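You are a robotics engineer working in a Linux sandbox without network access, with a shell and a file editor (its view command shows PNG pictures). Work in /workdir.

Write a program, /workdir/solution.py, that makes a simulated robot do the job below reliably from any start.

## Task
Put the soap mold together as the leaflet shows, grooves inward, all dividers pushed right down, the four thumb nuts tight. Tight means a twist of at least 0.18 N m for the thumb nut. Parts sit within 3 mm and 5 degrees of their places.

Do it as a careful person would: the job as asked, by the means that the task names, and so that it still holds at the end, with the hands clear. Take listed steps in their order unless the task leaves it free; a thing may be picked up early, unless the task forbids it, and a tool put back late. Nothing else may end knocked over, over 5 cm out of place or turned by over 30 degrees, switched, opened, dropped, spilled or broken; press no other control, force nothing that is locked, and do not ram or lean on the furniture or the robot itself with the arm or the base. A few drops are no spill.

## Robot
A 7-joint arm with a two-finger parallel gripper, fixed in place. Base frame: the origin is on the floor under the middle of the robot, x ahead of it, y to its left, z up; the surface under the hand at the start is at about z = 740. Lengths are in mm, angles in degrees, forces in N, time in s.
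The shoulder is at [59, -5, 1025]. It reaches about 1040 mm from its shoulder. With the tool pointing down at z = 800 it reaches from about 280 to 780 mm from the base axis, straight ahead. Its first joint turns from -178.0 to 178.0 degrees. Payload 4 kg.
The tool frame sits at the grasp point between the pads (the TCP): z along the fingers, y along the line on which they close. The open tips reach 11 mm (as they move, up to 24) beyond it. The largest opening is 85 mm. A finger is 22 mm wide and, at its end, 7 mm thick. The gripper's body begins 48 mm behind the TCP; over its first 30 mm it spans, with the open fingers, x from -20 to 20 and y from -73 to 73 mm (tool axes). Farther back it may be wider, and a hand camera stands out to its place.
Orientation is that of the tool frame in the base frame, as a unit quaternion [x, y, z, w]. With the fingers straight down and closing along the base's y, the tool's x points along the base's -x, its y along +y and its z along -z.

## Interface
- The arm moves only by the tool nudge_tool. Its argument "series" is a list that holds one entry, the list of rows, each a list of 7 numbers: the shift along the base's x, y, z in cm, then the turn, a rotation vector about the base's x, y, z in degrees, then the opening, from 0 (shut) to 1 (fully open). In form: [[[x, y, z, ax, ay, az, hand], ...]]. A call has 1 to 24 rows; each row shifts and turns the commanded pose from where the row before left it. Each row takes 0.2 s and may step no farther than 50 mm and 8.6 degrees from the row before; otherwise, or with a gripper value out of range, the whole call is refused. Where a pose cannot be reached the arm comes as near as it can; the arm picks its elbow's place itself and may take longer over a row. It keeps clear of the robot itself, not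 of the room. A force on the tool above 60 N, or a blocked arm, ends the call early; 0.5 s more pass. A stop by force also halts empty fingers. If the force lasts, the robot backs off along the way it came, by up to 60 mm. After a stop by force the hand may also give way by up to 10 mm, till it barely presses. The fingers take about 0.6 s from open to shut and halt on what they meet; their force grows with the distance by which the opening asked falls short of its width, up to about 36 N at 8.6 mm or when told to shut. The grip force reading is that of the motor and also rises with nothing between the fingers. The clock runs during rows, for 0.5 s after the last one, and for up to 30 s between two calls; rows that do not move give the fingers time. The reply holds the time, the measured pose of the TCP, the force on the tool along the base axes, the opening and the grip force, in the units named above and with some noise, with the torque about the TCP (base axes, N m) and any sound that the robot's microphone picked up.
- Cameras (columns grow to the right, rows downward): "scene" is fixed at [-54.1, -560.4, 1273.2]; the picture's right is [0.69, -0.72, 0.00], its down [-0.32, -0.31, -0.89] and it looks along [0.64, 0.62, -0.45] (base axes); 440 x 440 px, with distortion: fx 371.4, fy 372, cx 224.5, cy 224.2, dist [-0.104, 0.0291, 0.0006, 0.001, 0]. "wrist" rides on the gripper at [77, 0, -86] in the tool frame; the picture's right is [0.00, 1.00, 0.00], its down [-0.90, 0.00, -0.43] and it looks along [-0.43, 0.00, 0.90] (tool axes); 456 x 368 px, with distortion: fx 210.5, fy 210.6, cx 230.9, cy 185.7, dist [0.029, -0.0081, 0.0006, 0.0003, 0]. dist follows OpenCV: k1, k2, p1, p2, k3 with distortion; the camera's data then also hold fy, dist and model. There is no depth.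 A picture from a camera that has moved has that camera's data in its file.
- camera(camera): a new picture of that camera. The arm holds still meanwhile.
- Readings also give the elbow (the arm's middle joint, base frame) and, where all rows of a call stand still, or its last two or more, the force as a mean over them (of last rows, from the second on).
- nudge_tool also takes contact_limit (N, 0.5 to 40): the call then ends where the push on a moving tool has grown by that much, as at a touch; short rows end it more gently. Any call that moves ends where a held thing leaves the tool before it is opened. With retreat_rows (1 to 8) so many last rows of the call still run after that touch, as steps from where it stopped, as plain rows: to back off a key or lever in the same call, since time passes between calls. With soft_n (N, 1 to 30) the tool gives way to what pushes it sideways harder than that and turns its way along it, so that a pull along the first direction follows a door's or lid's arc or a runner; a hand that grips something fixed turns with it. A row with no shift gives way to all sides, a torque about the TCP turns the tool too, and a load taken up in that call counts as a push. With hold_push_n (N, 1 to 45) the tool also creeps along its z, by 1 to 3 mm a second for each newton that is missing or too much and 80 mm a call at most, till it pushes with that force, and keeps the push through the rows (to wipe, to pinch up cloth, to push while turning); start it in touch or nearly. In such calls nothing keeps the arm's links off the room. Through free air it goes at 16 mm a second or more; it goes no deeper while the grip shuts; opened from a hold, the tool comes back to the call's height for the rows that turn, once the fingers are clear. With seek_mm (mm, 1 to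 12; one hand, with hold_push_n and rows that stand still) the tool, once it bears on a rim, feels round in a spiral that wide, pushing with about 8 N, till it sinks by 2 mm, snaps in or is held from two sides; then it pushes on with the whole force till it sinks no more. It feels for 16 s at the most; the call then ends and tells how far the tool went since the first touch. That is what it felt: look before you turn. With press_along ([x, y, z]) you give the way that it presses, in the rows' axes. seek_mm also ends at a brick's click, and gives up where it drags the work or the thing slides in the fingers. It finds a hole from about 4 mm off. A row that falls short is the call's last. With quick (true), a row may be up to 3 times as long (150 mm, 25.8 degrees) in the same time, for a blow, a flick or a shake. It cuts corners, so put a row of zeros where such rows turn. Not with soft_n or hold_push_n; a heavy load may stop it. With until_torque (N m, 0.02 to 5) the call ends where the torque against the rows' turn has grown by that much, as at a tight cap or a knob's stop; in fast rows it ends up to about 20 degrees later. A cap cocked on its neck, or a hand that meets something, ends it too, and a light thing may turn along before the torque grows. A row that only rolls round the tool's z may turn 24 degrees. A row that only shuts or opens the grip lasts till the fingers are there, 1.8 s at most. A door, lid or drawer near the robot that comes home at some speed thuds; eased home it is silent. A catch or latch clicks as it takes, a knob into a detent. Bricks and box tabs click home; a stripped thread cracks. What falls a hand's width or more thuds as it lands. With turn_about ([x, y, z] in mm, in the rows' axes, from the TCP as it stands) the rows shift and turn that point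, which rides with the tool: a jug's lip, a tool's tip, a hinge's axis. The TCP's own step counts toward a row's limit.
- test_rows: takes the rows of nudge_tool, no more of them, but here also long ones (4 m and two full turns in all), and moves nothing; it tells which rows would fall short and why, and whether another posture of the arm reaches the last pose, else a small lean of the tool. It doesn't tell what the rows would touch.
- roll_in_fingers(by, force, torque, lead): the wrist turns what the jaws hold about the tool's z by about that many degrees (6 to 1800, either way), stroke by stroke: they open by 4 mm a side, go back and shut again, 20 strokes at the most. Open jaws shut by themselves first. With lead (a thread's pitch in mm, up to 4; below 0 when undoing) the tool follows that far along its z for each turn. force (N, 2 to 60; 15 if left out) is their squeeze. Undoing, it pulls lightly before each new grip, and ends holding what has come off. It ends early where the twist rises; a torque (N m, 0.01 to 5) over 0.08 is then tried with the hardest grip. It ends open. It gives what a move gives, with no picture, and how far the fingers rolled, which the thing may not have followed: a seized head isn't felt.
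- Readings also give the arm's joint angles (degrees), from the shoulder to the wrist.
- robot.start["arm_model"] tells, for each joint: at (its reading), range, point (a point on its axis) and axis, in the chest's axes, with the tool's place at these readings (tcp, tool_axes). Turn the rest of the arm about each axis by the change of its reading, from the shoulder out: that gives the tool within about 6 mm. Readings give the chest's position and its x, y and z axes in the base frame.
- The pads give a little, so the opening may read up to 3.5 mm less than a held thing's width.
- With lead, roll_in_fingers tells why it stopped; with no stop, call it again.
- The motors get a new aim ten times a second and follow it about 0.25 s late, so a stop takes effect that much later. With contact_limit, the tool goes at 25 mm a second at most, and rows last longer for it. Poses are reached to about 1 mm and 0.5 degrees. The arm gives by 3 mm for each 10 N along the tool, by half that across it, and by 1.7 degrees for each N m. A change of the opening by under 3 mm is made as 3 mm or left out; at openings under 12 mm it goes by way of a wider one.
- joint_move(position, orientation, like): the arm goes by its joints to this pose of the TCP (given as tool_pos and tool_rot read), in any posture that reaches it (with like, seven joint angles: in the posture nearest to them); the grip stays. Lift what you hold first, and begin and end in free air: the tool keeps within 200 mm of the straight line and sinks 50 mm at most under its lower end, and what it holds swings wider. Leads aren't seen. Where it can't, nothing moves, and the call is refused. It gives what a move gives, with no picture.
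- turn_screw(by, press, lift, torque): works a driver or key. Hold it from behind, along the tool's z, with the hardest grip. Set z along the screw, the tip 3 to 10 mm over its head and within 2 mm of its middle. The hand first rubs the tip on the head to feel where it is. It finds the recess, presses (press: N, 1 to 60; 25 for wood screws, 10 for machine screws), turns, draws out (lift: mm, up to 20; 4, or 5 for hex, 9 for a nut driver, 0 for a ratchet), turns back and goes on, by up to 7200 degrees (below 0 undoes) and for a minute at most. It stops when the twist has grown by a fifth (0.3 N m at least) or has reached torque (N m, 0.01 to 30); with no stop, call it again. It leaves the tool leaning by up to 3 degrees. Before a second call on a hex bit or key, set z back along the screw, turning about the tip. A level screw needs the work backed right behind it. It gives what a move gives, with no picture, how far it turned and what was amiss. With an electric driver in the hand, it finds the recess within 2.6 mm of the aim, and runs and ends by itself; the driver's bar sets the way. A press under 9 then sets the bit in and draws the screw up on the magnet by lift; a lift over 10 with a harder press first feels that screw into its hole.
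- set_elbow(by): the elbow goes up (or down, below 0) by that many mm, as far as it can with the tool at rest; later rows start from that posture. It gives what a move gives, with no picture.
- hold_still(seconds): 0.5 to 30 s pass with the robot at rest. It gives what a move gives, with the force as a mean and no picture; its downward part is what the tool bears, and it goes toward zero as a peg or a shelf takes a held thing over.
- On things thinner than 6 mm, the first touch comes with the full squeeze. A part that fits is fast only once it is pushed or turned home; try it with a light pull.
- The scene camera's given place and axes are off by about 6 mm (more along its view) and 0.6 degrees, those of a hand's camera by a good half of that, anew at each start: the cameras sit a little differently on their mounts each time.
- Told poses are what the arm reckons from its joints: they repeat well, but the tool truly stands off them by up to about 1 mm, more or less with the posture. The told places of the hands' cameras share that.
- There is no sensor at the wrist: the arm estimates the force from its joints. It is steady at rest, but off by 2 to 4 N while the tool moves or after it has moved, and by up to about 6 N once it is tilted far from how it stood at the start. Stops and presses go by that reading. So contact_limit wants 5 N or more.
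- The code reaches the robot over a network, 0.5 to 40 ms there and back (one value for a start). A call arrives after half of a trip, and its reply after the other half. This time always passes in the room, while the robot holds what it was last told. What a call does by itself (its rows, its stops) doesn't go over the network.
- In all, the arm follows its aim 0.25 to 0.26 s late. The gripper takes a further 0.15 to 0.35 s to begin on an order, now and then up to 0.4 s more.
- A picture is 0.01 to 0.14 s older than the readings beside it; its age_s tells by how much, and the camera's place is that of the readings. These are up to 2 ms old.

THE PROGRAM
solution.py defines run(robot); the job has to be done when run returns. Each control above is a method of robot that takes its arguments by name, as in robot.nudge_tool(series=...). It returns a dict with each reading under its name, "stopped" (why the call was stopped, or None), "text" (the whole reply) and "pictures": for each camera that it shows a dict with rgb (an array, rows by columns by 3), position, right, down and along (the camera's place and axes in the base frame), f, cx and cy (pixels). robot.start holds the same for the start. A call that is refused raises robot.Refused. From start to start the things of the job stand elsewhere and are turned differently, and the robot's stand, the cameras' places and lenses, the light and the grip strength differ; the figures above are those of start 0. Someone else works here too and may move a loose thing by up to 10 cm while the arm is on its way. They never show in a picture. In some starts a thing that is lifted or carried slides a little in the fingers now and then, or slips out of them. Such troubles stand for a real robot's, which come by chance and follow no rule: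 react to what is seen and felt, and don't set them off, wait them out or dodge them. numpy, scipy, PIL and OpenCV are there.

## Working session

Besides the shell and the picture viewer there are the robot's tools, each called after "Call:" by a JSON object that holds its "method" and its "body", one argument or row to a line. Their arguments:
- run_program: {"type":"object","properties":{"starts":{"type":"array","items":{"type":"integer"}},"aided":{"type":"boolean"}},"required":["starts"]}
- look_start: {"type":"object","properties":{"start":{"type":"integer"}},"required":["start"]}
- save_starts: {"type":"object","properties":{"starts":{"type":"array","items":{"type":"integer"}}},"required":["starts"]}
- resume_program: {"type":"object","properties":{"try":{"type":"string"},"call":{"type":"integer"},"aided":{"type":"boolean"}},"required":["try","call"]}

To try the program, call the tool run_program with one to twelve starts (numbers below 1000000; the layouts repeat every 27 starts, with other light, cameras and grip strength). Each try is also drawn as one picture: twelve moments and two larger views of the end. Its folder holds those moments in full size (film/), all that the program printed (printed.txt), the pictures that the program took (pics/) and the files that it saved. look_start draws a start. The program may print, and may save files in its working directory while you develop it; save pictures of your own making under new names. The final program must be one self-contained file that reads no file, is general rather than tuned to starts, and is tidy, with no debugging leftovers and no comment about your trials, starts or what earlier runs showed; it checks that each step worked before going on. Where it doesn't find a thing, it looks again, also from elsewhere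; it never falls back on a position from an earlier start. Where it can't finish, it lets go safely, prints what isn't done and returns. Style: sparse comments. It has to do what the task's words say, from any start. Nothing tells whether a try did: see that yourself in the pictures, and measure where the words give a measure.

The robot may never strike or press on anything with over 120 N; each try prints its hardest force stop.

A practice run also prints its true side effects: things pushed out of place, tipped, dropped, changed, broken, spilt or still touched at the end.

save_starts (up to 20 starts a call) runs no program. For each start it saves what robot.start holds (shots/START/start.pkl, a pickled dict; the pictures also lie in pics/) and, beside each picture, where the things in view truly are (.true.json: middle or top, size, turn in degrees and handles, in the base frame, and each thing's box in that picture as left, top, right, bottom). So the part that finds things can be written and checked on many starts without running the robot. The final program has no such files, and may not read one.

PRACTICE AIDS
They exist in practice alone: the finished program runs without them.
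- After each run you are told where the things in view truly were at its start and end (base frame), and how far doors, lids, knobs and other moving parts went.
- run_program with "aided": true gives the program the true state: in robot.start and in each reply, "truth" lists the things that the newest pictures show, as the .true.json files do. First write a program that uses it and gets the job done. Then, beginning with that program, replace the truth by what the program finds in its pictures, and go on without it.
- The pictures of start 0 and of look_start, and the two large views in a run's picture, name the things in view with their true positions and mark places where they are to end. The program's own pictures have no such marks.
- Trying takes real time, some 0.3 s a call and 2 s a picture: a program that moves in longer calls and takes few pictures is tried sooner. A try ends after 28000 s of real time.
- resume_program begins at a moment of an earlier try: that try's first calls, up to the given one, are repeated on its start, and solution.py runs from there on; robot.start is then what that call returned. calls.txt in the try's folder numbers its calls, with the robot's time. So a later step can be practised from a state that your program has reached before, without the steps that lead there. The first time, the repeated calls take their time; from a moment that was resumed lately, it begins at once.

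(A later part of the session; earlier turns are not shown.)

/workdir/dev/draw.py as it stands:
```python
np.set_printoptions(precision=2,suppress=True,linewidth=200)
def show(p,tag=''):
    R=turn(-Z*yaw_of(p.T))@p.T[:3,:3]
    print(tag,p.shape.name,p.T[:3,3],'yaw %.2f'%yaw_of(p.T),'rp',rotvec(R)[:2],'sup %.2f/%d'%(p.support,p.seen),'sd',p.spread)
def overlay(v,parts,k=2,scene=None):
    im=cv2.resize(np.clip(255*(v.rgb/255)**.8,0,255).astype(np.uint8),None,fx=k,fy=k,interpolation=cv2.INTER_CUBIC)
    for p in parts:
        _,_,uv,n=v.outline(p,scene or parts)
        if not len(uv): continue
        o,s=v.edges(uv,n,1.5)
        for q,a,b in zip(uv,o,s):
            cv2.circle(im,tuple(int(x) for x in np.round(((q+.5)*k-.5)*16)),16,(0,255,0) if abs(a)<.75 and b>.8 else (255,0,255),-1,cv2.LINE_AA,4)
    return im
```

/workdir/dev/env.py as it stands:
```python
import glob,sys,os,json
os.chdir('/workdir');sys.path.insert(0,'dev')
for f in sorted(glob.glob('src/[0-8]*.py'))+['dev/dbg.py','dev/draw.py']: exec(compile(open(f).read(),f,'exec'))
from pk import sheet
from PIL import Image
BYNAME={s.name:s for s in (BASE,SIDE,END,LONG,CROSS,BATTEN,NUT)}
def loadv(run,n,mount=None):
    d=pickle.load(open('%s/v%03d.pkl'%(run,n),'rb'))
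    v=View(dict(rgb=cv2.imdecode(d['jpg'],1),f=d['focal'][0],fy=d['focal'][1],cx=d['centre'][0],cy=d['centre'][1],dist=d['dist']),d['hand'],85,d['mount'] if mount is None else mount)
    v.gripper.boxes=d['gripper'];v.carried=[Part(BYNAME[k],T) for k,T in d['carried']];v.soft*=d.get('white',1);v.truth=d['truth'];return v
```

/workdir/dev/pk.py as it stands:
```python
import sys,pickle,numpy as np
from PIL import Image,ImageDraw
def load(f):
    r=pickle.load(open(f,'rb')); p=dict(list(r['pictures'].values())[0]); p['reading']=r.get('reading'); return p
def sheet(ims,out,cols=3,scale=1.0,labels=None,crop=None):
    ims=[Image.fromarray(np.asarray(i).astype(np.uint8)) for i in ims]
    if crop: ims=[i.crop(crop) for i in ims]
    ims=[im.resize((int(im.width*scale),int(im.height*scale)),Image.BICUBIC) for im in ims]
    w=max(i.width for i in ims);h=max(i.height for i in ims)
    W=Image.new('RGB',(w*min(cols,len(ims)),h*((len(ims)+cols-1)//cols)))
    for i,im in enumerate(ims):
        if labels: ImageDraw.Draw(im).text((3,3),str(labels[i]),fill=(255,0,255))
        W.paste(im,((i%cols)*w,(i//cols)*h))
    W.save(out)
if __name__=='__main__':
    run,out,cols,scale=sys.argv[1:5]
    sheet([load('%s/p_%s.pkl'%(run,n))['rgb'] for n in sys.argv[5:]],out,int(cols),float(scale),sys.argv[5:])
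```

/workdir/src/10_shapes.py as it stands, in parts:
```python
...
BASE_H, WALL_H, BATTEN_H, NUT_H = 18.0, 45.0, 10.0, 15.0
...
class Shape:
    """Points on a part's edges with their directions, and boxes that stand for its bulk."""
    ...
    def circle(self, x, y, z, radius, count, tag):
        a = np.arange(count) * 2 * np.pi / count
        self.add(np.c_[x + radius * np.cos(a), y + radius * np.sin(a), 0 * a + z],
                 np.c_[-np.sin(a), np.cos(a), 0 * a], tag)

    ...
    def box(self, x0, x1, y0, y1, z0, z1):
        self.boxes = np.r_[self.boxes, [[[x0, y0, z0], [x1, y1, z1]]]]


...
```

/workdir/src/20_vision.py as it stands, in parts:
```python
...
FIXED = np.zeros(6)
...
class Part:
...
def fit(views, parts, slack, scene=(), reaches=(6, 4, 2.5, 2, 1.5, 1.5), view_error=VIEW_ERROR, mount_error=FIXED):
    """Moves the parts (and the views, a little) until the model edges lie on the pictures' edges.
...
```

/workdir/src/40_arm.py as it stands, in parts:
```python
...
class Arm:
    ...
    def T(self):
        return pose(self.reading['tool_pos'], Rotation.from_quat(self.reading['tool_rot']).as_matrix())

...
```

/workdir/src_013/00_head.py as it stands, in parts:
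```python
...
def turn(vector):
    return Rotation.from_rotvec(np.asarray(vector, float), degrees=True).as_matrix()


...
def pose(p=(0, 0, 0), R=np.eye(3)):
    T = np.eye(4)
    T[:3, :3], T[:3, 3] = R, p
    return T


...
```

View /workdir/v/a.png

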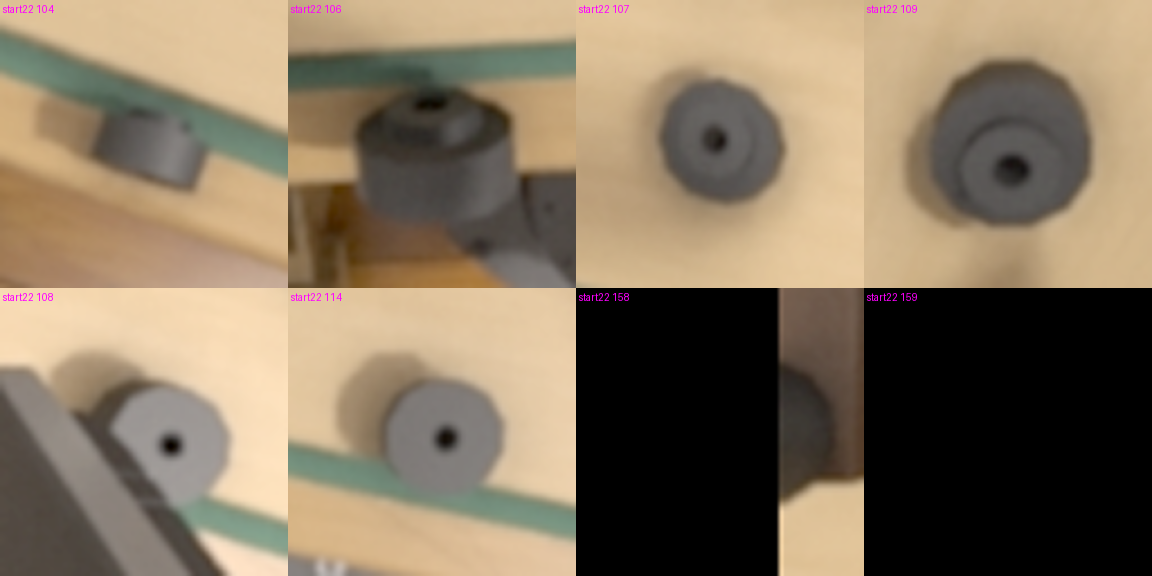

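```bash
cd /workdir && awk '$1>=487 && $1<=660' runs/014_start6/log.txt | cut -c1-165 | grep -v -E " view |extra|base base|high"; awk '$1>=947 && $1<=1176' runs/014_start6/log.txt | cut -c1-165 | grep -v -E "extra|base base|high|track|step"
```

```text
 487 === seat 4 long divider call 324
 493   near long divider [622.5  -6.9 751.5] yaw -0.44 rp [0.  0.3] sup 0.74/375 | true d [-1.3  0.1  3. ] yaw 0 tilt 0
 493     cand long divider [622.6  -6.9 751.5] yaw -0.44 rp [0.  0.3] sup 0.74/375 | true d [-1.3  0.1  3. ] yaw 0 tilt 0
 493   level long divider [623.4  -6.9 748.9] yaw -0.44 rp [0. 0.] sup 0.84/380 | true d [-0.6  0.1  0.4] yaw 0 tilt 0 True
 493   plan [ 0.    0.   36.16  0.    0.    0.  ] 20.0 0 False
 495   above long divider [624.7  -6.4 748.9] yaw -0.20 rp [-0.1  0. ] sup 0.95/218 | true d [0.7 0.6 0.4] yaw 0 tilt 0
 495   found long divider [624.1  -6.3 748.4] yaw -0.23 rp [0. 0.] sup 0.92/600 | true d [ 0.1  0.7 -0.1] yaw 0 tilt 0
 500   gripped [622.7  -6.2 784.5] err [-1.37  0.13 -0.03] [ 0.11  0.45 -0.23] F [0.5, -0.4, 0.9] [0.1, 0.19, 0.05] w 4.0 19.3 
 506    true {'name': 'long divider', 'centre': [682.0, 194.0, 878.0], 'size': [226.0, 4.0, 45.0], 'yaw': 89.0, 'tilt': 0, 'foot_top_z': [855.0, 901.0]} mine [681.6 
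 506   stayed mold [589.9 195.3 749. ] yaw -90.07 rp [ 0. -0.] sup 0.85/264 | true d [-2.1  1.3 -0. ] yaw -90 tilt 0 moved [-0.74 -1.04 -0.01  0.02 -0.04  0.04]
 510    settle [-0.42 -0.55  0.81  0.08 -0.12 -0.06] slid -0.8 F [-0.6 -1.4  8.3]
 516     feel 45.0 0 3.3 [-1.  0.] lag [-0.86  0.05] F [ 0.2  0.4 -1.1] [0.11, 0.11, -0.1]
 517     feel 45.0 0 6.0 [-1.  0.] lag [-0.99 -0.21] F [-0.2  0.3 -0.1] [0.09, -0.12, 0.15]
 518     feel 45.0 1 3.3 [1. 0.] lag [-0.04 -0.16] F [1.3 0.9 0. ] [-0.03, 0.22, 0.06]
 519     feel 45.0 1 6.0 [1. 0.] lag [0.18 0.81] F [1.5 0.  0.7] [0.05, 0.27, 0.02]
 520     step 37.0 lag [-0.12  0.52] F [ 1.6 -0.9  0.8] [0.38, 0.49, 0.15]
 521     step 35.0 lag [0.18 0.82] F [ 1.7  0.  -0.3] [0.12, 0.28, 0.0]
 521     step 33.0 lag [0.08 0.72] F [ 2.5  1.1 -0.4] [-0.05, 0.5, 0.05]
 524     sink (0, 0) level 22.1 lag [0. 0.] F [ 0.2 -1.1 -0.5]
 527     sink (0, 0.6) level 22.4 lag [0. 0.] F [ 1.  -0.9 -0.5]
 529     sink (0, -0.6) level 21.9 lag [0. 0.] F [ 0.1  1.6 -0.8]
 532     sink (0.7, 0) level 22.0 lag [0. 0.] F [-0.6 -1.7 -0.5]
 534     sink (-0.7, 0) level 22.3 lag [0. 0.] F [ 1.2 -3.3  0.9]
 537     sink (0, 1.2) level 22.2 lag [0. 0.] F [ 1.2 -3.9 -0.2]
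 539     sink (0, -1.2) level 21.8 lag [0. 0.] F [ 0.6 -5.  -1.3]
 542     sink (0.7, 0.9) level 22.1 lag [0. 0.] F [ 0.8 -3.  -0.2]
 544     sink (-0.7, -0.9) level 21.9 lag [0. 0.] F [ 1.3 -0.9 -1. ]
 547     sink (0.7, -0.9) level 21.7 lag [0. 0.] F [ 1.8 -1.5  0.1]
 549     sink (-0.7, 0.9) level 22.1 lag [0. 0.] F [ 1.9  0.4 -1. ]
 552     sink (1.4, 0) level 21.8 lag [0. 0.] F [ 0.8 -0.9  0.8]
 554     sink (-1.4, 0) level 21.7 lag [0. 0.] F [0.9 0.9 0.5]
 554    FAILED {'name': 'long divider', 'centre': [620.0, 195.0, 812.0], 'size': [226.0, 4.0, 45.0], 'yaw': 89.0, 'tilt': 12, 'foot_top_z': [767.0, 856.0]} mine [619
 561   track mold [592.6 195.6 749.1] yaw -90.27 rp [-0.1 -0. ] sup 0.72/2008 | true d [0.6 0.7 0.1] yaw -90 tilt 0 moved [-1.13  1.57  0.12 -0.09 -0.02 -0.16]
 565    true {'name': 'long divider', 'centre': [684.0, 197.0, 880.0], 'size': [226.0, 4.0, 45.0], 'yaw': 89.0, 'tilt': 12, 'foot_top_z': [834.0, 925.0]} mine [683.9
 565   stayed mold [590.9 195.1 749. ] yaw -89.87 rp [ 0. -0.] sup 0.85/264 | true d [-1.2  0.1  0. ] yaw -90 tilt 0 moved [-0.07 -1.58  0.06  0.01 -0.01  0.24]
 570    settle [-1.17  0.67  0.91  0.33  0.08  0.17] slid -1.8 F [-1.2  0.3  7.3]
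 575     feel 45.0 0 3.3 [-1.  0.] lag [-0.52  0.71] F [ 3.4 -0.2 -1.2] [0.14, 0.64, 0.09]
 576     feel 45.0 0 6.0 [-1.  0.] lag [-0.18 -0.02] F [ 3.  -0.1 -0.1] [0.19, 0.51, 0.06]
 578     feel 45.0 1 3.3 [1. 0.] lag [-0.26  1.85] F [ 1.2 -2.8  0.2] [-0.07, 0.39, 0.13]
 579     feel 45.0 1 3.3 [1.3 0.7] lag [-0.13  1.51] F [ 0.5 -1.8  0.4] [-0.34, 0.41, 0.11]
 580     feel 45.0 1 6.0 [1.3 0.7] lag [0.24 3.93] F [ 0.9 -2.1  1.8] [-0.31, 0.56, 0.07]
 581     feel 45.0 1 3.3 [ 1.3 -0.7] lag [-0.91  2.09] F [ 1.8 -3.2  0.6] [-0.04, 0.32, 0.01]
 583     feel 45.0 1 3.3 [1.9 0. ] lag [-1.18  2.15] F [ 1.4 -5.1  0.4] [0.14, 0.5, 0.17]
 585     feel 45.0 1 3.3 [1.9 1.4] lag [-0.71  2.49] F [ 3.2 -4.2 -0.1] [-0.03, 0.39, -0.01]
 586     feel 45.0 1 3.3 [ 1.9 -1.4] lag [-0.95  2.12] F [ 0.1 -5.4  0.4] [0.2, 0.05, 0.13]
 588     feel 45.0 1 3.3 [2.7 0.4] lag [-1.22  1.79] F [ 0.3 -3.3 -0.5] [-0.3, 0.08, -0.01]
 589     feel 45.0 1 3.3 [ 2.7 -0.4] lag [-1.34  1.91] F [ 0.5 -5.   1.1] [0.03, 0.17, 0.22]
 591     feel 45.0 1 3.3 [2.2 2.1] lag [-0.79  1.56] F [ 0.9 -5.2  0.7] [0.01, 0.17, 0.05]
 591     feel 45.0 1 6.0 [2.2 2.1] lag [0.38 3.18] F [ 0.2 -4.4  3. ] [-0.03, 0.21, 0.06]
 593     feel 45.0 1 3.3 [ 2.2 -2.1] lag [-1.07  2.23] F [ 0.8 -3.1  0.1] [-0.39, 0.34, 0.03]
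 594     feel 45.0 1 3.3 [3.5 1. ] lag [-1.38  1.94] F [ 0.1 -5.3 -0.2] [-0.21, 0.15, 0.1]
 596     feel 45.0 1 3.3 [ 3.5 -1. ] lag [-1.57  1.73] F [-0.2 -6.3  1.8] [0.07, 0.3, 0.25]
 597     feel 45.0 1 3.3 [3.7 0. ] lag [-1.67  2.03] F [-0.9 -6.6  0.1] [-0.01, 0.11, 0.0]
 599     feel 45.0 1 3.3 [2.5 2.8] lag [-0.78  1.75] F [ 0.8 -2.4 -0.1] [-0.37, 0.33, 0.15]
 600     feel 45.0 1 3.3 [ 2.5 -2.8] lag [-0.96  1.92] F [ 1.9 -4.2  0.2] [-0.05, 0.27, 0.19]
 602     feel 45.0 1 3.3 [0. 0.] lag [-0.42  1.2 ] F [ 0.5 -4.3  0.7] [0.09, 0.15, 0.09]
 603     feel 45.0 1 6.0 [0. 0.] lag [1.03 2.15] F [ 0.  -3.3  2.7] [-0.09, 0.2, 0.06]
 604     feel 45.0 1 3.3 [4.5 0.5] lag [-1.26  1.42] F [ 2.1 -5.6  0.4] [0.04, 0.25, 0.19]
 605     feel 45.0 1 6.0 [4.5 0.5] lag [0.57 2.4 ] F [ 1.3 -5.4  1.9] [-0.05, 0.22, 0.2]
 607     feel 45.0 1 3.3 [ 4.5 -0.5] lag [-1.69  1.84] F [ 0.8 -4.2  1. ] [-0.11, 0.11, 0.12]
 607    FAILED {'name': 'long divider', 'centre': [621.0, 199.0, 830.0], 'size': [226.0, 4.0, 45.0], 'yaw': 89.0, 'tilt': 2, 'foot_top_z': [804.0, 857.0]} mine [620.
 613   track mold [592.5 193.7 749.2] yaw -89.84 rp [-0.1 -0.1] sup 0.49/2013 | true d [-0.4 -6.2  0.2] yaw -89 tilt 0 moved [ 1.32  0.12  0.22 -0.07 -0.09  0.26]
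 613     cand mold [592.7 200.9 749. ] yaw -89.75 rp [-0.1  0. ] sup 0.69/2020 | true d [-0.2  0.9 -0. ] yaw -89 tilt 0
 613     cand mold [776.8 202.7 748.4] yaw -89.74 rp [-0.1 -0. ] sup 0.58/920 | true d [183.9   2.7  -0.6] yaw -89 tilt 0
 613     cand mold [592.4 230.3 749.5] yaw -89.84 rp [-0.1 -0. ] sup 0.43/1866 | true d [-0.5 30.3  0.5] yaw -89 tilt 0
 613     cand mold [776.3 229.3 749.2] yaw -89.72 rp [-0.1  0. ] sup 0.38/877 | true d [183.4  29.3   0.2] yaw -89 tilt 0
 613     cand mold [409.8 210.5 749.5] yaw -88.96 rp [0. 0.] sup 0.30/827 | true d [-183.2   10.5    0.5] yaw -89 tilt 0
 613     cand mold [592.7 216.4 748.2] yaw -89.03 rp [-0.  0.] sup 0.35/1998 | true d [-0.3 16.4 -0.8] yaw -89 tilt 0
 613     cand mold [408.1 287.2 749. ] yaw -88.86 rp [ 0. -0.] sup 0.23/884 | true d [-184.9   87.2   -0. ] yaw -89 tilt 0
 613     cand mold [591.9 293.3 748.7] yaw -89.54 rp [-0.1 -0. ] sup 0.26/1782 | true d [-1.1 93.4 -0.3] yaw -89 tilt 0
 613     cand mold [592.7 200.9 748.9] yaw -89.72 rp [-0.1  0. ] sup 0.68/2021 | true d [-0.2  0.9 -0.1] yaw -89 tilt 0
 613     cand mold [594.2 232.7 749.2] yaw -91.08 rp [-0. -0.] sup 0.28/1824 | true d [ 1.2 32.7  0.2] yaw -89 tilt 0
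 613   track mold [593.  200.9 748.9] yaw -89.66 rp [-0.2  0.1] sup 0.72/2022 | true d [ 0.2  0.8 -0.1] yaw -89 tilt 0 moved [-5.84  0.57 -0.14 -0.21  0.08  0.44]
 621   track mold [593.1 200.8 749. ] yaw -89.58 rp [-0.1  0. ] sup 0.73/2008 | true d [0.2 0.7 0. ] yaw -89 tilt 0 moved [ 0.1   0.07  0.04 -0.1   0.05  0.08]
 625    true {'name': 'long divider', 'centre': [685.0, 203.0, 879.0], 'size': [226.0, 4.0, 45.0], 'yaw': 90.0, 'tilt': 2, 'foot_top_z': [852.0, 906.0]} mine [684.69
 625   stayed mold [592.2 200.3 749. ] yaw -89.81 rp [ 0. -0.] sup 0.83/377 | true d [-0.9  0.4  0. ] yaw -89 tilt 0 moved [ 0.28 -0.81  0.05  0.02 -0.03 -0.32]
 630    settle [ 0.38  1.23  0.59  0.4   0.   -0.01] slid -2.4 F [-0.9  0.6  6.9]
 635     feel 45.0 0 3.3 [-1.  0.] lag [-0.71  0.89] F [ 1.2 -0.9 -2.3] [0.23, 0.32, 0.14]
 636     feel 45.0 0 6.0 [-1.  0.] lag [-0.51  0.3 ] F [ 0.7 -0.8 -1.1] [0.1, 0.05, 0.1]
 638     feel 45.0 1 3.3 [1. 0.] lag [-0.46  2.62] F [ 1.5 -3.5  1.2] [0.2, 0.25, 0.3]
 639     feel 45.0 1 3.3 [1.3 0.7] lag [-1.8   1.55] F [-0.8 -3.4 -0.7] [0.14, 0.11, 0.22]
 640     feel 45.0 1 6.0 [1.3 0.7] lag [-1.65  1.2 ] F [ 0.8 -3.7 -1. ] [0.13, 0.21, 0.22]
 641     feel 45.0 1 3.3 [ 1.3 -0.7] lag [-1.24  2.77] F [-0.3 -4.2  1.3] [-0.06, 0.15, 0.0]
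 643     feel 45.0 1 3.3 [1.9 0. ] lag [-1.56  0.72] F [ 2.3 -5.7  0.8] [0.11, 0.33, 0.24]
 644     feel 45.0 1 6.0 [1.9 0. ] lag [-1.79  0.35] F [ 2.  -6.  -0.2] [0.08, 0.47, 0.23]
 644     step 37.0 lag [-0.31  0.88] F [ 2.2 -3.   0.3] [0.02, 0.33, 0.17]
 645     step 35.0 lag [-0.91  0.28] F [ 1.1 -3.5  0.5] [0.21, 0.17, 0.13]
 646     step 33.0 lag [-0.81  0.38] F [ 2.4 -2.9  0.1] [0.09, 0.23, 0.18]
 650     sink (0, 0) level -0.4 lag [3.32 3.87] F [-1.5 -2.9  4.4]
 651     press level -0.6 lag [ 9.01 10.56] F [-2.5 -2.7 12.7]
 947       view 123 call 643
 947 === seat 9 batten call 643
 953       view 124 call 645
 955       view 125 call 647
 955   near batten [533.5 644.1 745.7] yaw 23.92 rp [-7.   2.1] sup 0.74/254 | true d [-0.6  0.8 -2.4] yaw 115 tilt 8
 955     cand batten [530.  644.6 745.3] yaw 24.08 rp [1.8 0.1] sup 0.58/290 | true d [-4.   0.5 -2.7] yaw 115 tilt 8
 955     cand batten [552.9 654.9 741.5] yaw 23.91 rp [0.4 0.3] sup 0.38/281 | true d [18.9 10.9 -6.5] yaw 115 tilt 8
 955     cand batten [507.4 634.7 741. ] yaw 23.98 rp [0.4 3.3] sup 0.44/296 | true d [-26.4  -9.2  -7. ] yaw 115 tilt 8
 955     cand batten [571.5 663.2 745. ] yaw 23.91 rp [ 0.4 -2.4] sup 0.36/267 | true d [37.3 19.1 -3. ] yaw 115 tilt 8
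 955   level batten [533.3 644.1 748.2] yaw 24.05 rp [-6.9  3.3] sup 0.78/250 | true d [-0.7  0.7  0.2] yaw 115 tilt 8 False
 955   plan [-11.39   0.    25.48   0.   -30.     0.  ] 50.0 0 False
 957       view 126 call 649
 957   above batten [532.9 644.  748.2] yaw 23.51 rp [-6.9  3.3] sup 0.15/98 | true d [-20.1 -58.3   4.1] yaw 123 tilt 4
 957 RETRY the batten is not where it was
 964       view 127 call 653
 965       view 128 call 655
 971       view 129 call 657
 976       view 130 call 659
 976 === seat 9 batten call 659
 981       view 131 call 661
 983       view 132 call 663
 983   near batten [534.2 644.6 746.9] yaw 24.37 rp [-2.9  4. ] sup 0.13/241 | true d [-26.5 -87.    6.9] yaw 120 tilt 0
 983     cand batten [559.4 727.1 748.6] yaw 29.33 rp [5.8 1.1] sup 0.49/203 | true d [-1.3 -5.3  8.6] yaw 120 tilt 0
 983     cand batten [529.3 717.5 736.4] yaw 29.64 rp [6.4 2.1] sup 0.43/262 | true d [-31.2 -14.9  -3.6] yaw 120 tilt 0
 983     cand batten [504.8 701.2 743.3] yaw 25.57 rp [ 7.8 -5.4] sup 0.25/246 | true d [-56.3 -31.6   3.2] yaw 120 tilt 0
 983     cand batten [582.  739.9 748.1] yaw 29.50 rp [5.7 1.7] sup 0.39/216 | true d [21.4  7.5  8.1] yaw 120 tilt 0
 983 RETRY the batten is not where it was
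 988       view 133 call 667
 990       view 134 call 669
 996       view 135 call 671
1001       view 136 call 673
1001 === seat 9 batten call 673
1005       view 137 call 675
1006       view 138 call 677
1006   near batten [ 663.3 -303.7  746. ] yaw 35.52 rp [-0.  -2.1] sup 0.56/249 | true d [-1.9  2.2  1. ] yaw 127 tilt 4
1006     cand batten [ 664.2 -305.   746.1] yaw 36.75 rp [ 0.  -2.4] sup 0.74/253 | true d [-1.   0.8  1.1] yaw 127 tilt 4
1006     cand batten [ 684.9 -289.4  749.8] yaw 36.68 rp [-2.5  0.4] sup 0.35/248 | true d [19.8 16.8  4.8] yaw 127 tilt 4
1006     cand batten [ 634.5 -327.   742. ] yaw 36.41 rp [-5.8 -4.5] sup 0.42/296 | true d [-31.1 -20.8  -3.1] yaw 127 tilt 4
1006     cand batten [ 713.  -268.9  749.3] yaw 36.66 rp [-4.8  2.4] sup 0.34/247 | true d [48.  37.6  4.3] yaw 127 tilt 4
1006   level batten [ 664.2 -304.3  745.7] yaw 36.52 rp [ 2.5 -1.8] sup 0.87/300 | true d [-0.8  1.4  0.7] yaw 127 tilt 4 False
1006   plan [ 0.    0.   22.84  0.    0.    0.  ] 50.0 0 False
1010       view 139 call 679
1010   above batten [ 665.  -304.6  745.7] yaw 36.44 rp [ 2.6 -1.9] sup 0.84/136 | true d [0.  1.2 0.7] yaw 127 tilt 4
1010   found batten [ 664.9 -304.5  745.6] yaw 36.48 rp [ 2.8 -1.8] sup 0.86/436 | true d [-0.1  1.2  0.6] yaw 127 tilt 4
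1015   gripped [ 663.6 -305.9  768.3] err [-1.41 -0.06 -0.06] [-0.13 -0.01  0.09] F [0.3, -0.4, -1.4] [0.19, 0.07, 0.11] w 34.0 22.6 
1021       view 140 call 685
1021    true {'name': 'clamp batten', 'centre': [584.0, 265.0, 838.0], 'size': [34.0, 204.0, 10.0], 'yaw': 91.0, 'tilt': 0, 'foot_top_z': [832.0, 843.0]} mine [584.9
1021   stayed mold [586.8 200.7 749.1] yaw -89.61 rp [0. 0.] sup 0.64/498 | true d [-2.2  0.7  0.1] yaw -89 tilt 0 moved [ 0.27 -0.18  0.02  0.01  0.   -0.15]
1026    settle [ 0.71 -0.22 -0.47 -0.   -0.16 -0.38] slid 0.4 F [-0.5 -2.2  9.4]
1032     feel 25.0 0 3.3 [0. 0.] lag [1.22 0.19] F [1.  1.2 1.6] [0.19, 0.04, 0.11]
1032     feel 25.0 0 6.0 [0. 0.] lag [1.59 0.81] F [2.8 0.7 1.8] [0.07, 0.24, 0.15]
1034     feel 25.0 0 3.3 [-1.3  0. ] lag [1.88 0.32] F [0.9 2.6 0.9] [-0.21, 0.01, 0.24]
1035     feel 25.0 0 3.3 [0.65 1.13] lag [ 0.32 -0.32] F [ 3.6 -0.3 -3.1] [0.22, 0.45, 0.17]
1036     feel 25.0 0 6.0 [0.65 1.13] lag [ 0.4 -0. ] F [ 3.9  0.7 -0.7] [0.12, 0.15, -0.03]
1038     feel 25.0 1 3.3 [0.65 0.  ] lag [1.27 1.53] F [3.6 0.6 3.2] [0.0, 0.37, 0.12]
1038     feel 25.0 1 6.0 [0.65 0.  ] lag [1.79 1.81] F [4.2 0.5 4.2] [-0.16, 0.54, 0.15]
1040     feel 25.0 1 3.3 [1.95 0.  ] lag [0.65 2.14] F [2.2 0.5 1.1] [0.07, 0.44, 0.03]
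1042     feel 25.0 1 3.3 [0.   1.13] lag [0.9  1.69] F [4.6 1.8 0.8] [0.08, 0.24, 0.03]
1043     feel 25.0 1 3.3 [-0.   -1.13] lag [-0.36  1.34] F [ 3.4 -1.6  1.9] [0.5, 0.27, 0.02]
1044     feel 25.0 1 6.0 [-0.   -1.13] lag [0.94 1.65] F [ 3.3 -1.5  1.9] [0.25, 0.13, 0.07]
1045     feel 25.0 1 3.3 [1.3  1.13] lag [1.37 2.41] F [ 0.5 -1.   0.4] [0.18, 0.37, 0.04]
1047     feel 25.0 1 3.3 [-0.65  0.  ] lag [0.63 1.16] F [ 4.1 -0.5 -1.5] [0.42, 0.14, 0.05]
1048     feel 25.0 1 6.0 [-0.65  0.  ] lag [1.96 2.24] F [ 4.8 -1.1  1.2] [0.41, 0.36, 0.03]
1049     feel 25.0 1 3.3 [ 1.3  -1.13] lag [-1.08 -0.53] F [-0.4  0.  -1.5] [0.18, -0.07, 0.29]
1050     feel 25.0 1 6.0 [ 1.3  -1.13] lag [-0.24  0.42] F [ 0.7 -0.6 -1.6] [0.16, 0.08, 0.11]
1054     feel 6.0 0 3.3 [1.3  1.13] lag [1.65 0.18] F [-0.2 -0.5  0.3] [0.1, -0.1, 0.3]
1056     feel 6.0 0 3.3 [-0.    1.13] lag [1.7  0.72] F [ 0.7 -2.1  2.3] [0.33, 0.07, 0.17]
1057     feel 6.0 0 3.3 [1.95 2.25] lag [1.99 0.84] F [-1.1 -2.3  1.8] [0.16, -0.06, -0.37]
1059     feel 6.0 0 3.3 [1.95 0.  ] lag [-0.48 -0.12] F [ 0.8 -2.1 -1.7] [0.3, 0.18, 0.27]
1059     feel 6.0 0 5.0 [1.95 0.  ] lag [-0.65 -0.16] F [ 1.6 -0.7 -0.9] [0.29, 0.2, 0.24]
1061     feel 6.0 1 3.3 [ 1.95 -1.13] lag [0.78 1.21] F [1.7 0.1 0.8] [0.01, 0.26, 0.14]
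1062     feel 6.0 1 5.0 [ 1.95 -1.13] lag [0.48 1.5 ] F [0.9 1.1 1.8] [0.0, 0.3, 0.0]
1063     feel 6.0 1 3.3 [ 3.25 -1.13] lag [0.77 1.8 ] F [ 0.1 -0.7  0.3] [0.32, 0.39, 0.04]
1065     feel 6.0 1 3.3 [1.3 0. ] lag [0.61 1.95] F [ 2.8 -1.5 -1.2] [0.01, 0.5, 0.16]
1066     feel 6.0 1 3.3 [ 1.3  -2.25] lag [-0.74 -0.08] F [ 3.3  0.5 -1.5] [0.06, 0.52, -0.05]
1067     feel 6.0 1 5.0 [ 1.3  -2.25] lag [-0.86  0.03] F [ 2.4 -1.1 -1.1] [0.32, 0.5, 0.05]
1069     sink (0, 0) level -1.3 lag [2.43 2.95] F [ 3.3 -2.   3.8]
1070     press level -1.6 lag [10.47  8.99] F [-1.2 -4.6 13.6]
1076       view 141 call 731
1077       view 142 call 733
1083       view 143 call 735
1088       view 144 call 737
1088 === seat 10 batten call 737
1092       view 145 call 739
1094       view 146 call 741
1097       view 147 call 743
1098       view 148 call 745
1100       view 149 call 747
1102       view 150 call 749
1103       view 151 call 751
1103     cand batten [687.5 -79.7 744.7] yaw 90.81 rp [ 8.6 -1.1] sup 0.33/451 | true d [ 102.3 -407.8  -67.3] yaw 91 tilt 0
1103     cand batten [537.9 717.5 744.8] yaw 26.16 rp [ 3.1 -0.3] sup 0.38/121 | true d [-23.  -14.7   4.8] yaw 120 tilt 0
1103     cand batten [588.1 755.  735.2] yaw 28.65 rp [ 2.1 -0.8] sup 0.54/188 | true d [27.1 22.8 -4.8] yaw 120 tilt 0
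1103     cand batten [ 685.2 -103.3  746.7] yaw 89.84 rp [ 0.9 -0.3] sup 0.34/497 | true d [  99.3 -431.3  -65.3] yaw 91 tilt 0
1103     cand nut [487.2 525.2 748.6] yaw -90.39 rp [-3.6 39.4] sup 0.54/102 | true d [ 0.7  5.5 -1.6] yaw -18 tilt 0
1103     cand nut [492.2 -93.8 744.7] yaw -179.97 rp [ 2.5 31. ] sup 0.44/152 | true d [ 4.3  1.5 -4.9] yaw 180 tilt 0
1103   loose batten [588.1 755.  735.2] yaw 28.65 rp [ 2.1 -0.8] sup 0.54/188 | true d [27.1 22.8 -4.8] yaw 120 tilt 0
1103   loose nut [487.2 525.2 748.6] yaw -90.39 rp [-3.6 39.4] sup 0.54/102 | true d [ 0.7  5.5 -1.6] yaw -18 tilt 0
1103   loose nut [492.2 -93.8 744.7] yaw -179.97 rp [ 2.5 31. ] sup 0.44/152 | true d [ 4.3  1.5 -4.9] yaw 180 tilt 0
1107       view 152 call 753
1108       view 153 call 755
1108   near batten [586.6 751.9 745.6] yaw 29.94 rp [9.6 2.5] sup 0.32/303 | true d [26.2 19.3  5.5] yaw 120 tilt 0
1108     cand batten [560.6 733.4 742.8] yaw 28.51 rp [ 5.7 -2.9] sup 0.65/206 | true d [-0.4  0.8  2.8] yaw 120 tilt 0
1108     cand batten [540.7 721.5 747.8] yaw 29.18 rp [12.3 -0.1] sup 0.52/314 | true d [-19.8 -11.4   7.6] yaw 120 tilt 0
1108     cand batten [583.2 745.2 748. ] yaw 29.20 rp [12.2  0.1] sup 0.48/320 | true d [22.7 12.3  7.8] yaw 120 tilt 0
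1108     cand batten [516.5 708.2 746.8] yaw 29.25 rp [12.6  0.1] sup 0.51/312 | true d [-44.  -24.7   6.7] yaw 120 tilt 0
1108   level batten [560.9 733.5 743.2] yaw 28.39 rp [ 4.8 -2.5] sup 0.80/210 | true d [-0.1  1.   3.2] yaw 120 tilt 0 False
1108   plan [-41.39   0.    25.48   0.   -30.     0.  ] 50.0 0 False
1110       view 154 call 757
1110   above batten [561.2 732.6 742.6] yaw 28.88 rp [ 4.7 -2.6] sup 0.51/116 | true d [0.2 0.1 2.6] yaw 120 tilt 0
1110   found batten [562.  732.5 743.5] yaw 28.70 rp [ 0.8 -1.7] sup 0.71/330 | true d [0.9 0.4 3.5] yaw 120 tilt 0
1115   gripped [524.1 712.2 767.5] err [-1.09  0.19 -0.28] [ 0.01  0.11 -0.1 ] F [3.4, -0.8, -0.2] [0.33, 0.21, 0.42] w 34.0 22.2 
1121       view 155 call 763
1121    true {'name': 'clamp batten', 'centre': [585.0, 137.0, 836.0], 'size': [34.0, 204.0, 10.0], 'yaw': 91.0, 'tilt': 2, 'foot_top_z': [827.0, 844.0]} mine [585.5
1121   stayed mold [587.  201.7 749.1] yaw -89.44 rp [-0.  0.] sup 0.80/688 | true d [-1.   1.7  0.1] yaw -89 tilt 0 moved [-0.53  0.09  0.01 -0.    0.02  0.05]
1126    settle [ 0.78  0.14 -0.65 -0.13  0.21  0.12] slid 0.2 F [2.2 0.6 8.1]
1133     feel 25.0 0 3.3 [0. 0.] lag [1.06 0.98] F [ 2.7 -0.5 -0.4] [0.23, -0.09, -0.09]
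1133     feel 25.0 0 6.0 [0. 0.] lag [0.69 0.15] F [ 1.5 -1.3  0.9] [0.42, -0.01, 0.01]
1135     feel 25.0 1 3.3 [0. 0.] lag [4.17 2.98] F [ 1.1 -0.6  8.8] [0.13, 0.22, -0.08]
1137     feel 25.0 1 3.3 [1.3 0. ] lag [0.55 0.07] F [ 6.4 -1.6 -1.5] [0.29, 0.04, 0.15]
1137     feel 25.0 1 6.0 [1.3 0. ] lag [1.11 1.1 ] F [ 6.4 -1.9  2.3] [0.32, 0.38, 0.36]
1143     feel 6.0 0 3.3 [1.3 0. ] lag [1.96 0.36] F [ 4.7 -2.2  0.7] [0.38, 0.29, 0.11]
1144     feel 6.0 0 3.3 [0. 0.] lag [3.45 1.87] F [ 4.3 -0.4  0. ] [0.17, -0.07, -0.11]
1146     feel 6.0 0 3.3 [1.95 1.13] lag [-0.2  -0.61] F [-1.5 -2.  -1.1] [0.07, 0.06, -0.12]
1147     feel 6.0 0 5.0 [1.95 1.13] lag [1.1  0.13] F [-2.3 -2.  -0.1] [0.12, -0.02, -0.21]
1148     feel 6.0 1 3.3 [1.95 0.  ] lag [3.81 2.56] F [-2.4 -1.9  6.6] [0.09, 0.1, -0.14]
1150     feel 6.0 1 3.3 [3.25 0.  ] lag [2.44 2.8 ] F [-3.2 -1.2  4.6] [0.03, 0.17, 0.04]
1152     feel 6.0 1 3.3 [1.3  1.13] lag [3.45 2.01] F [ 0.1 -3.4  5. ] [-0.06, 0.13, 0.03]
1154     feel 6.0 1 3.3 [ 1.3  -1.13] lag [-0.1   0.45] F [ 2.4 -1.   1.2] [0.21, 0.55, -0.09]
1155     feel 6.0 1 5.0 [ 1.3  -1.13] lag [1.05 0.98] F [ 1.5 -2.7  1.4] [0.45, 0.33, 0.04]
1157     sink (0, 0) level 0.8 lag [5.17 4.39] F [-0.1 -2.6  9.9]
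1158     press level 0.6 lag [11.01  8.67] F [-2.9 -2.2 16.9]
1163       view 156 call 796
1165       view 157 call 798
1171       view 158 call 800
1176       view 159 call 802
1176 === seat 11 nut call 802
```

```bash
cd /workdir && cat > dev/t15.py <<'E'
exec(open('/workdir/dev/env.py').read())
def nut2(R=13.8,br=8.0,bh=4.0,hole=6.0):
    s = Shape('nut', 2 * R, 2 * R, NUT_H)
    for z, r in ((0, hole / 2), (0, br), (bh, br), (bh, R), (NUT_H, R), (NUT_H, hole / 2)):
        s.circle(0, 0, z, r, 12 + 2 * int(r - 3), 'rim')
    s.barrels = [(0, 0, R, bh + 1.5, NUT_H - 1.5)]
    for a in np.radians([15, 30, 45, 60, 75]):
        for r, z0, z1 in ((br, 0, bh + 0.2), (R, bh, NUT_H)):
            x, y = r * np.cos(a), r * np.sin(a)
            s.box(-x, x, -y, y, z0, z1)
    return s
r='runs/014_start22'
V=[loadv(r,n) for n in (107,108,109,114,115,116,121,122,123)]
W=[loadv(r,n) for n in (104,105,106)]
for R,hole in ((13.8,6),(13.6,6),(13.8,5)):
 for br in (7.5,8,8.5,9):
  o=''
  for bh in (3,3.5,4,4.5,5):
    s=nut2(R,br,bh,hole);p=Part(s,pose((436.3,214.7,764),turn(X*180)))
    fit(V,[p],(3,3,3,3,3,0),reaches=(3,2,1.5,1.5),view_error=FIXED)
    q=Part(s,pose((386.4,213.4,753),turn(-Y*88)));fit(W,[q],(3,3,3,5,5,0),reaches=(3,2,1.5,1.5),view_error=FIXED)
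    o+=' | %.2f z%.1f %.2f'%(p.support,p.T[2,3],q.support)
  print(R,hole,br,o)
E
python3 dev/t15.py
```

```text
13.8 6 7.5  | 0.76 z763.6 0.70 | 0.78 z763.6 0.80 | 0.79 z763.8 0.83 | 0.83 z764.1 0.81 | 0.85 z764.3 0.68
13.8 6 8  | 0.74 z763.8 0.77 | 0.77 z763.8 0.81 | 0.81 z764.0 0.83 | 0.83 z764.2 0.79 | 0.83 z764.5 0.67
13.8 6 8.5  | 0.71 z763.6 0.73 | 0.75 z763.7 0.76 | 0.78 z763.8 0.77 | 0.77 z764.1 0.71 | 0.76 z764.5 0.64
13.8 6 9  | 0.66 z762.8 0.71 | 0.68 z763.4 0.73 | 0.71 z763.9 0.71 | 0.71 z764.2 0.70 | 0.70 z764.5 0.61
13.6 6 7.5  | 0.80 z763.7 0.76 | 0.80 z763.8 0.80 | 0.82 z764.1 0.85 | 0.83 z764.5 0.81 | 0.83 z764.8 0.65
13.6 6 8  | 0.79 z763.8 0.80 | 0.81 z764.0 0.83 | 0.81 z764.2 0.86 | 0.80 z764.5 0.83 | 0.80 z764.8 0.63
13.6 6 8.5  | 0.75 z763.6 0.77 | 0.76 z763.9 0.76 | 0.76 z764.2 0.83 | 0.76 z764.5 0.71 | 0.75 z764.8 0.64
13.6 6 9  | 0.68 z763.1 0.70 | 0.71 z763.7 0.71 | 0.68 z764.2 0.70 | 0.69 z764.5 0.69 | 0.67 z764.7 0.58
13.8 5 7.5  | 0.75 z763.7 0.72 | 0.78 z763.9 0.80 | 0.82 z764.2 0.83 | 0.83 z764.4 0.83 | 0.83 z764.6 0.68
13.8 5 8  | 0.75 z763.7 0.77 | 0.78 z763.8 0.80 | 0.81 z764.0 0.80 | 0.82 z764.4 0.78 | 0.83 z764.6 0.66
13.8 5 8.5  | 0.71 z763.4 0.75 | 0.77 z763.5 0.74 | 0.78 z763.6 0.75 | 0.79 z763.9 0.71 | 0.79 z764.7 0.61
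13.8 5 9  | 0.66 z762.9 0.73 | 0.69 z763.1 0.74 | 0.69 z763.5 0.70 | 0.68 z764.1 0.69 | 0.68 z764.6 0.58
```

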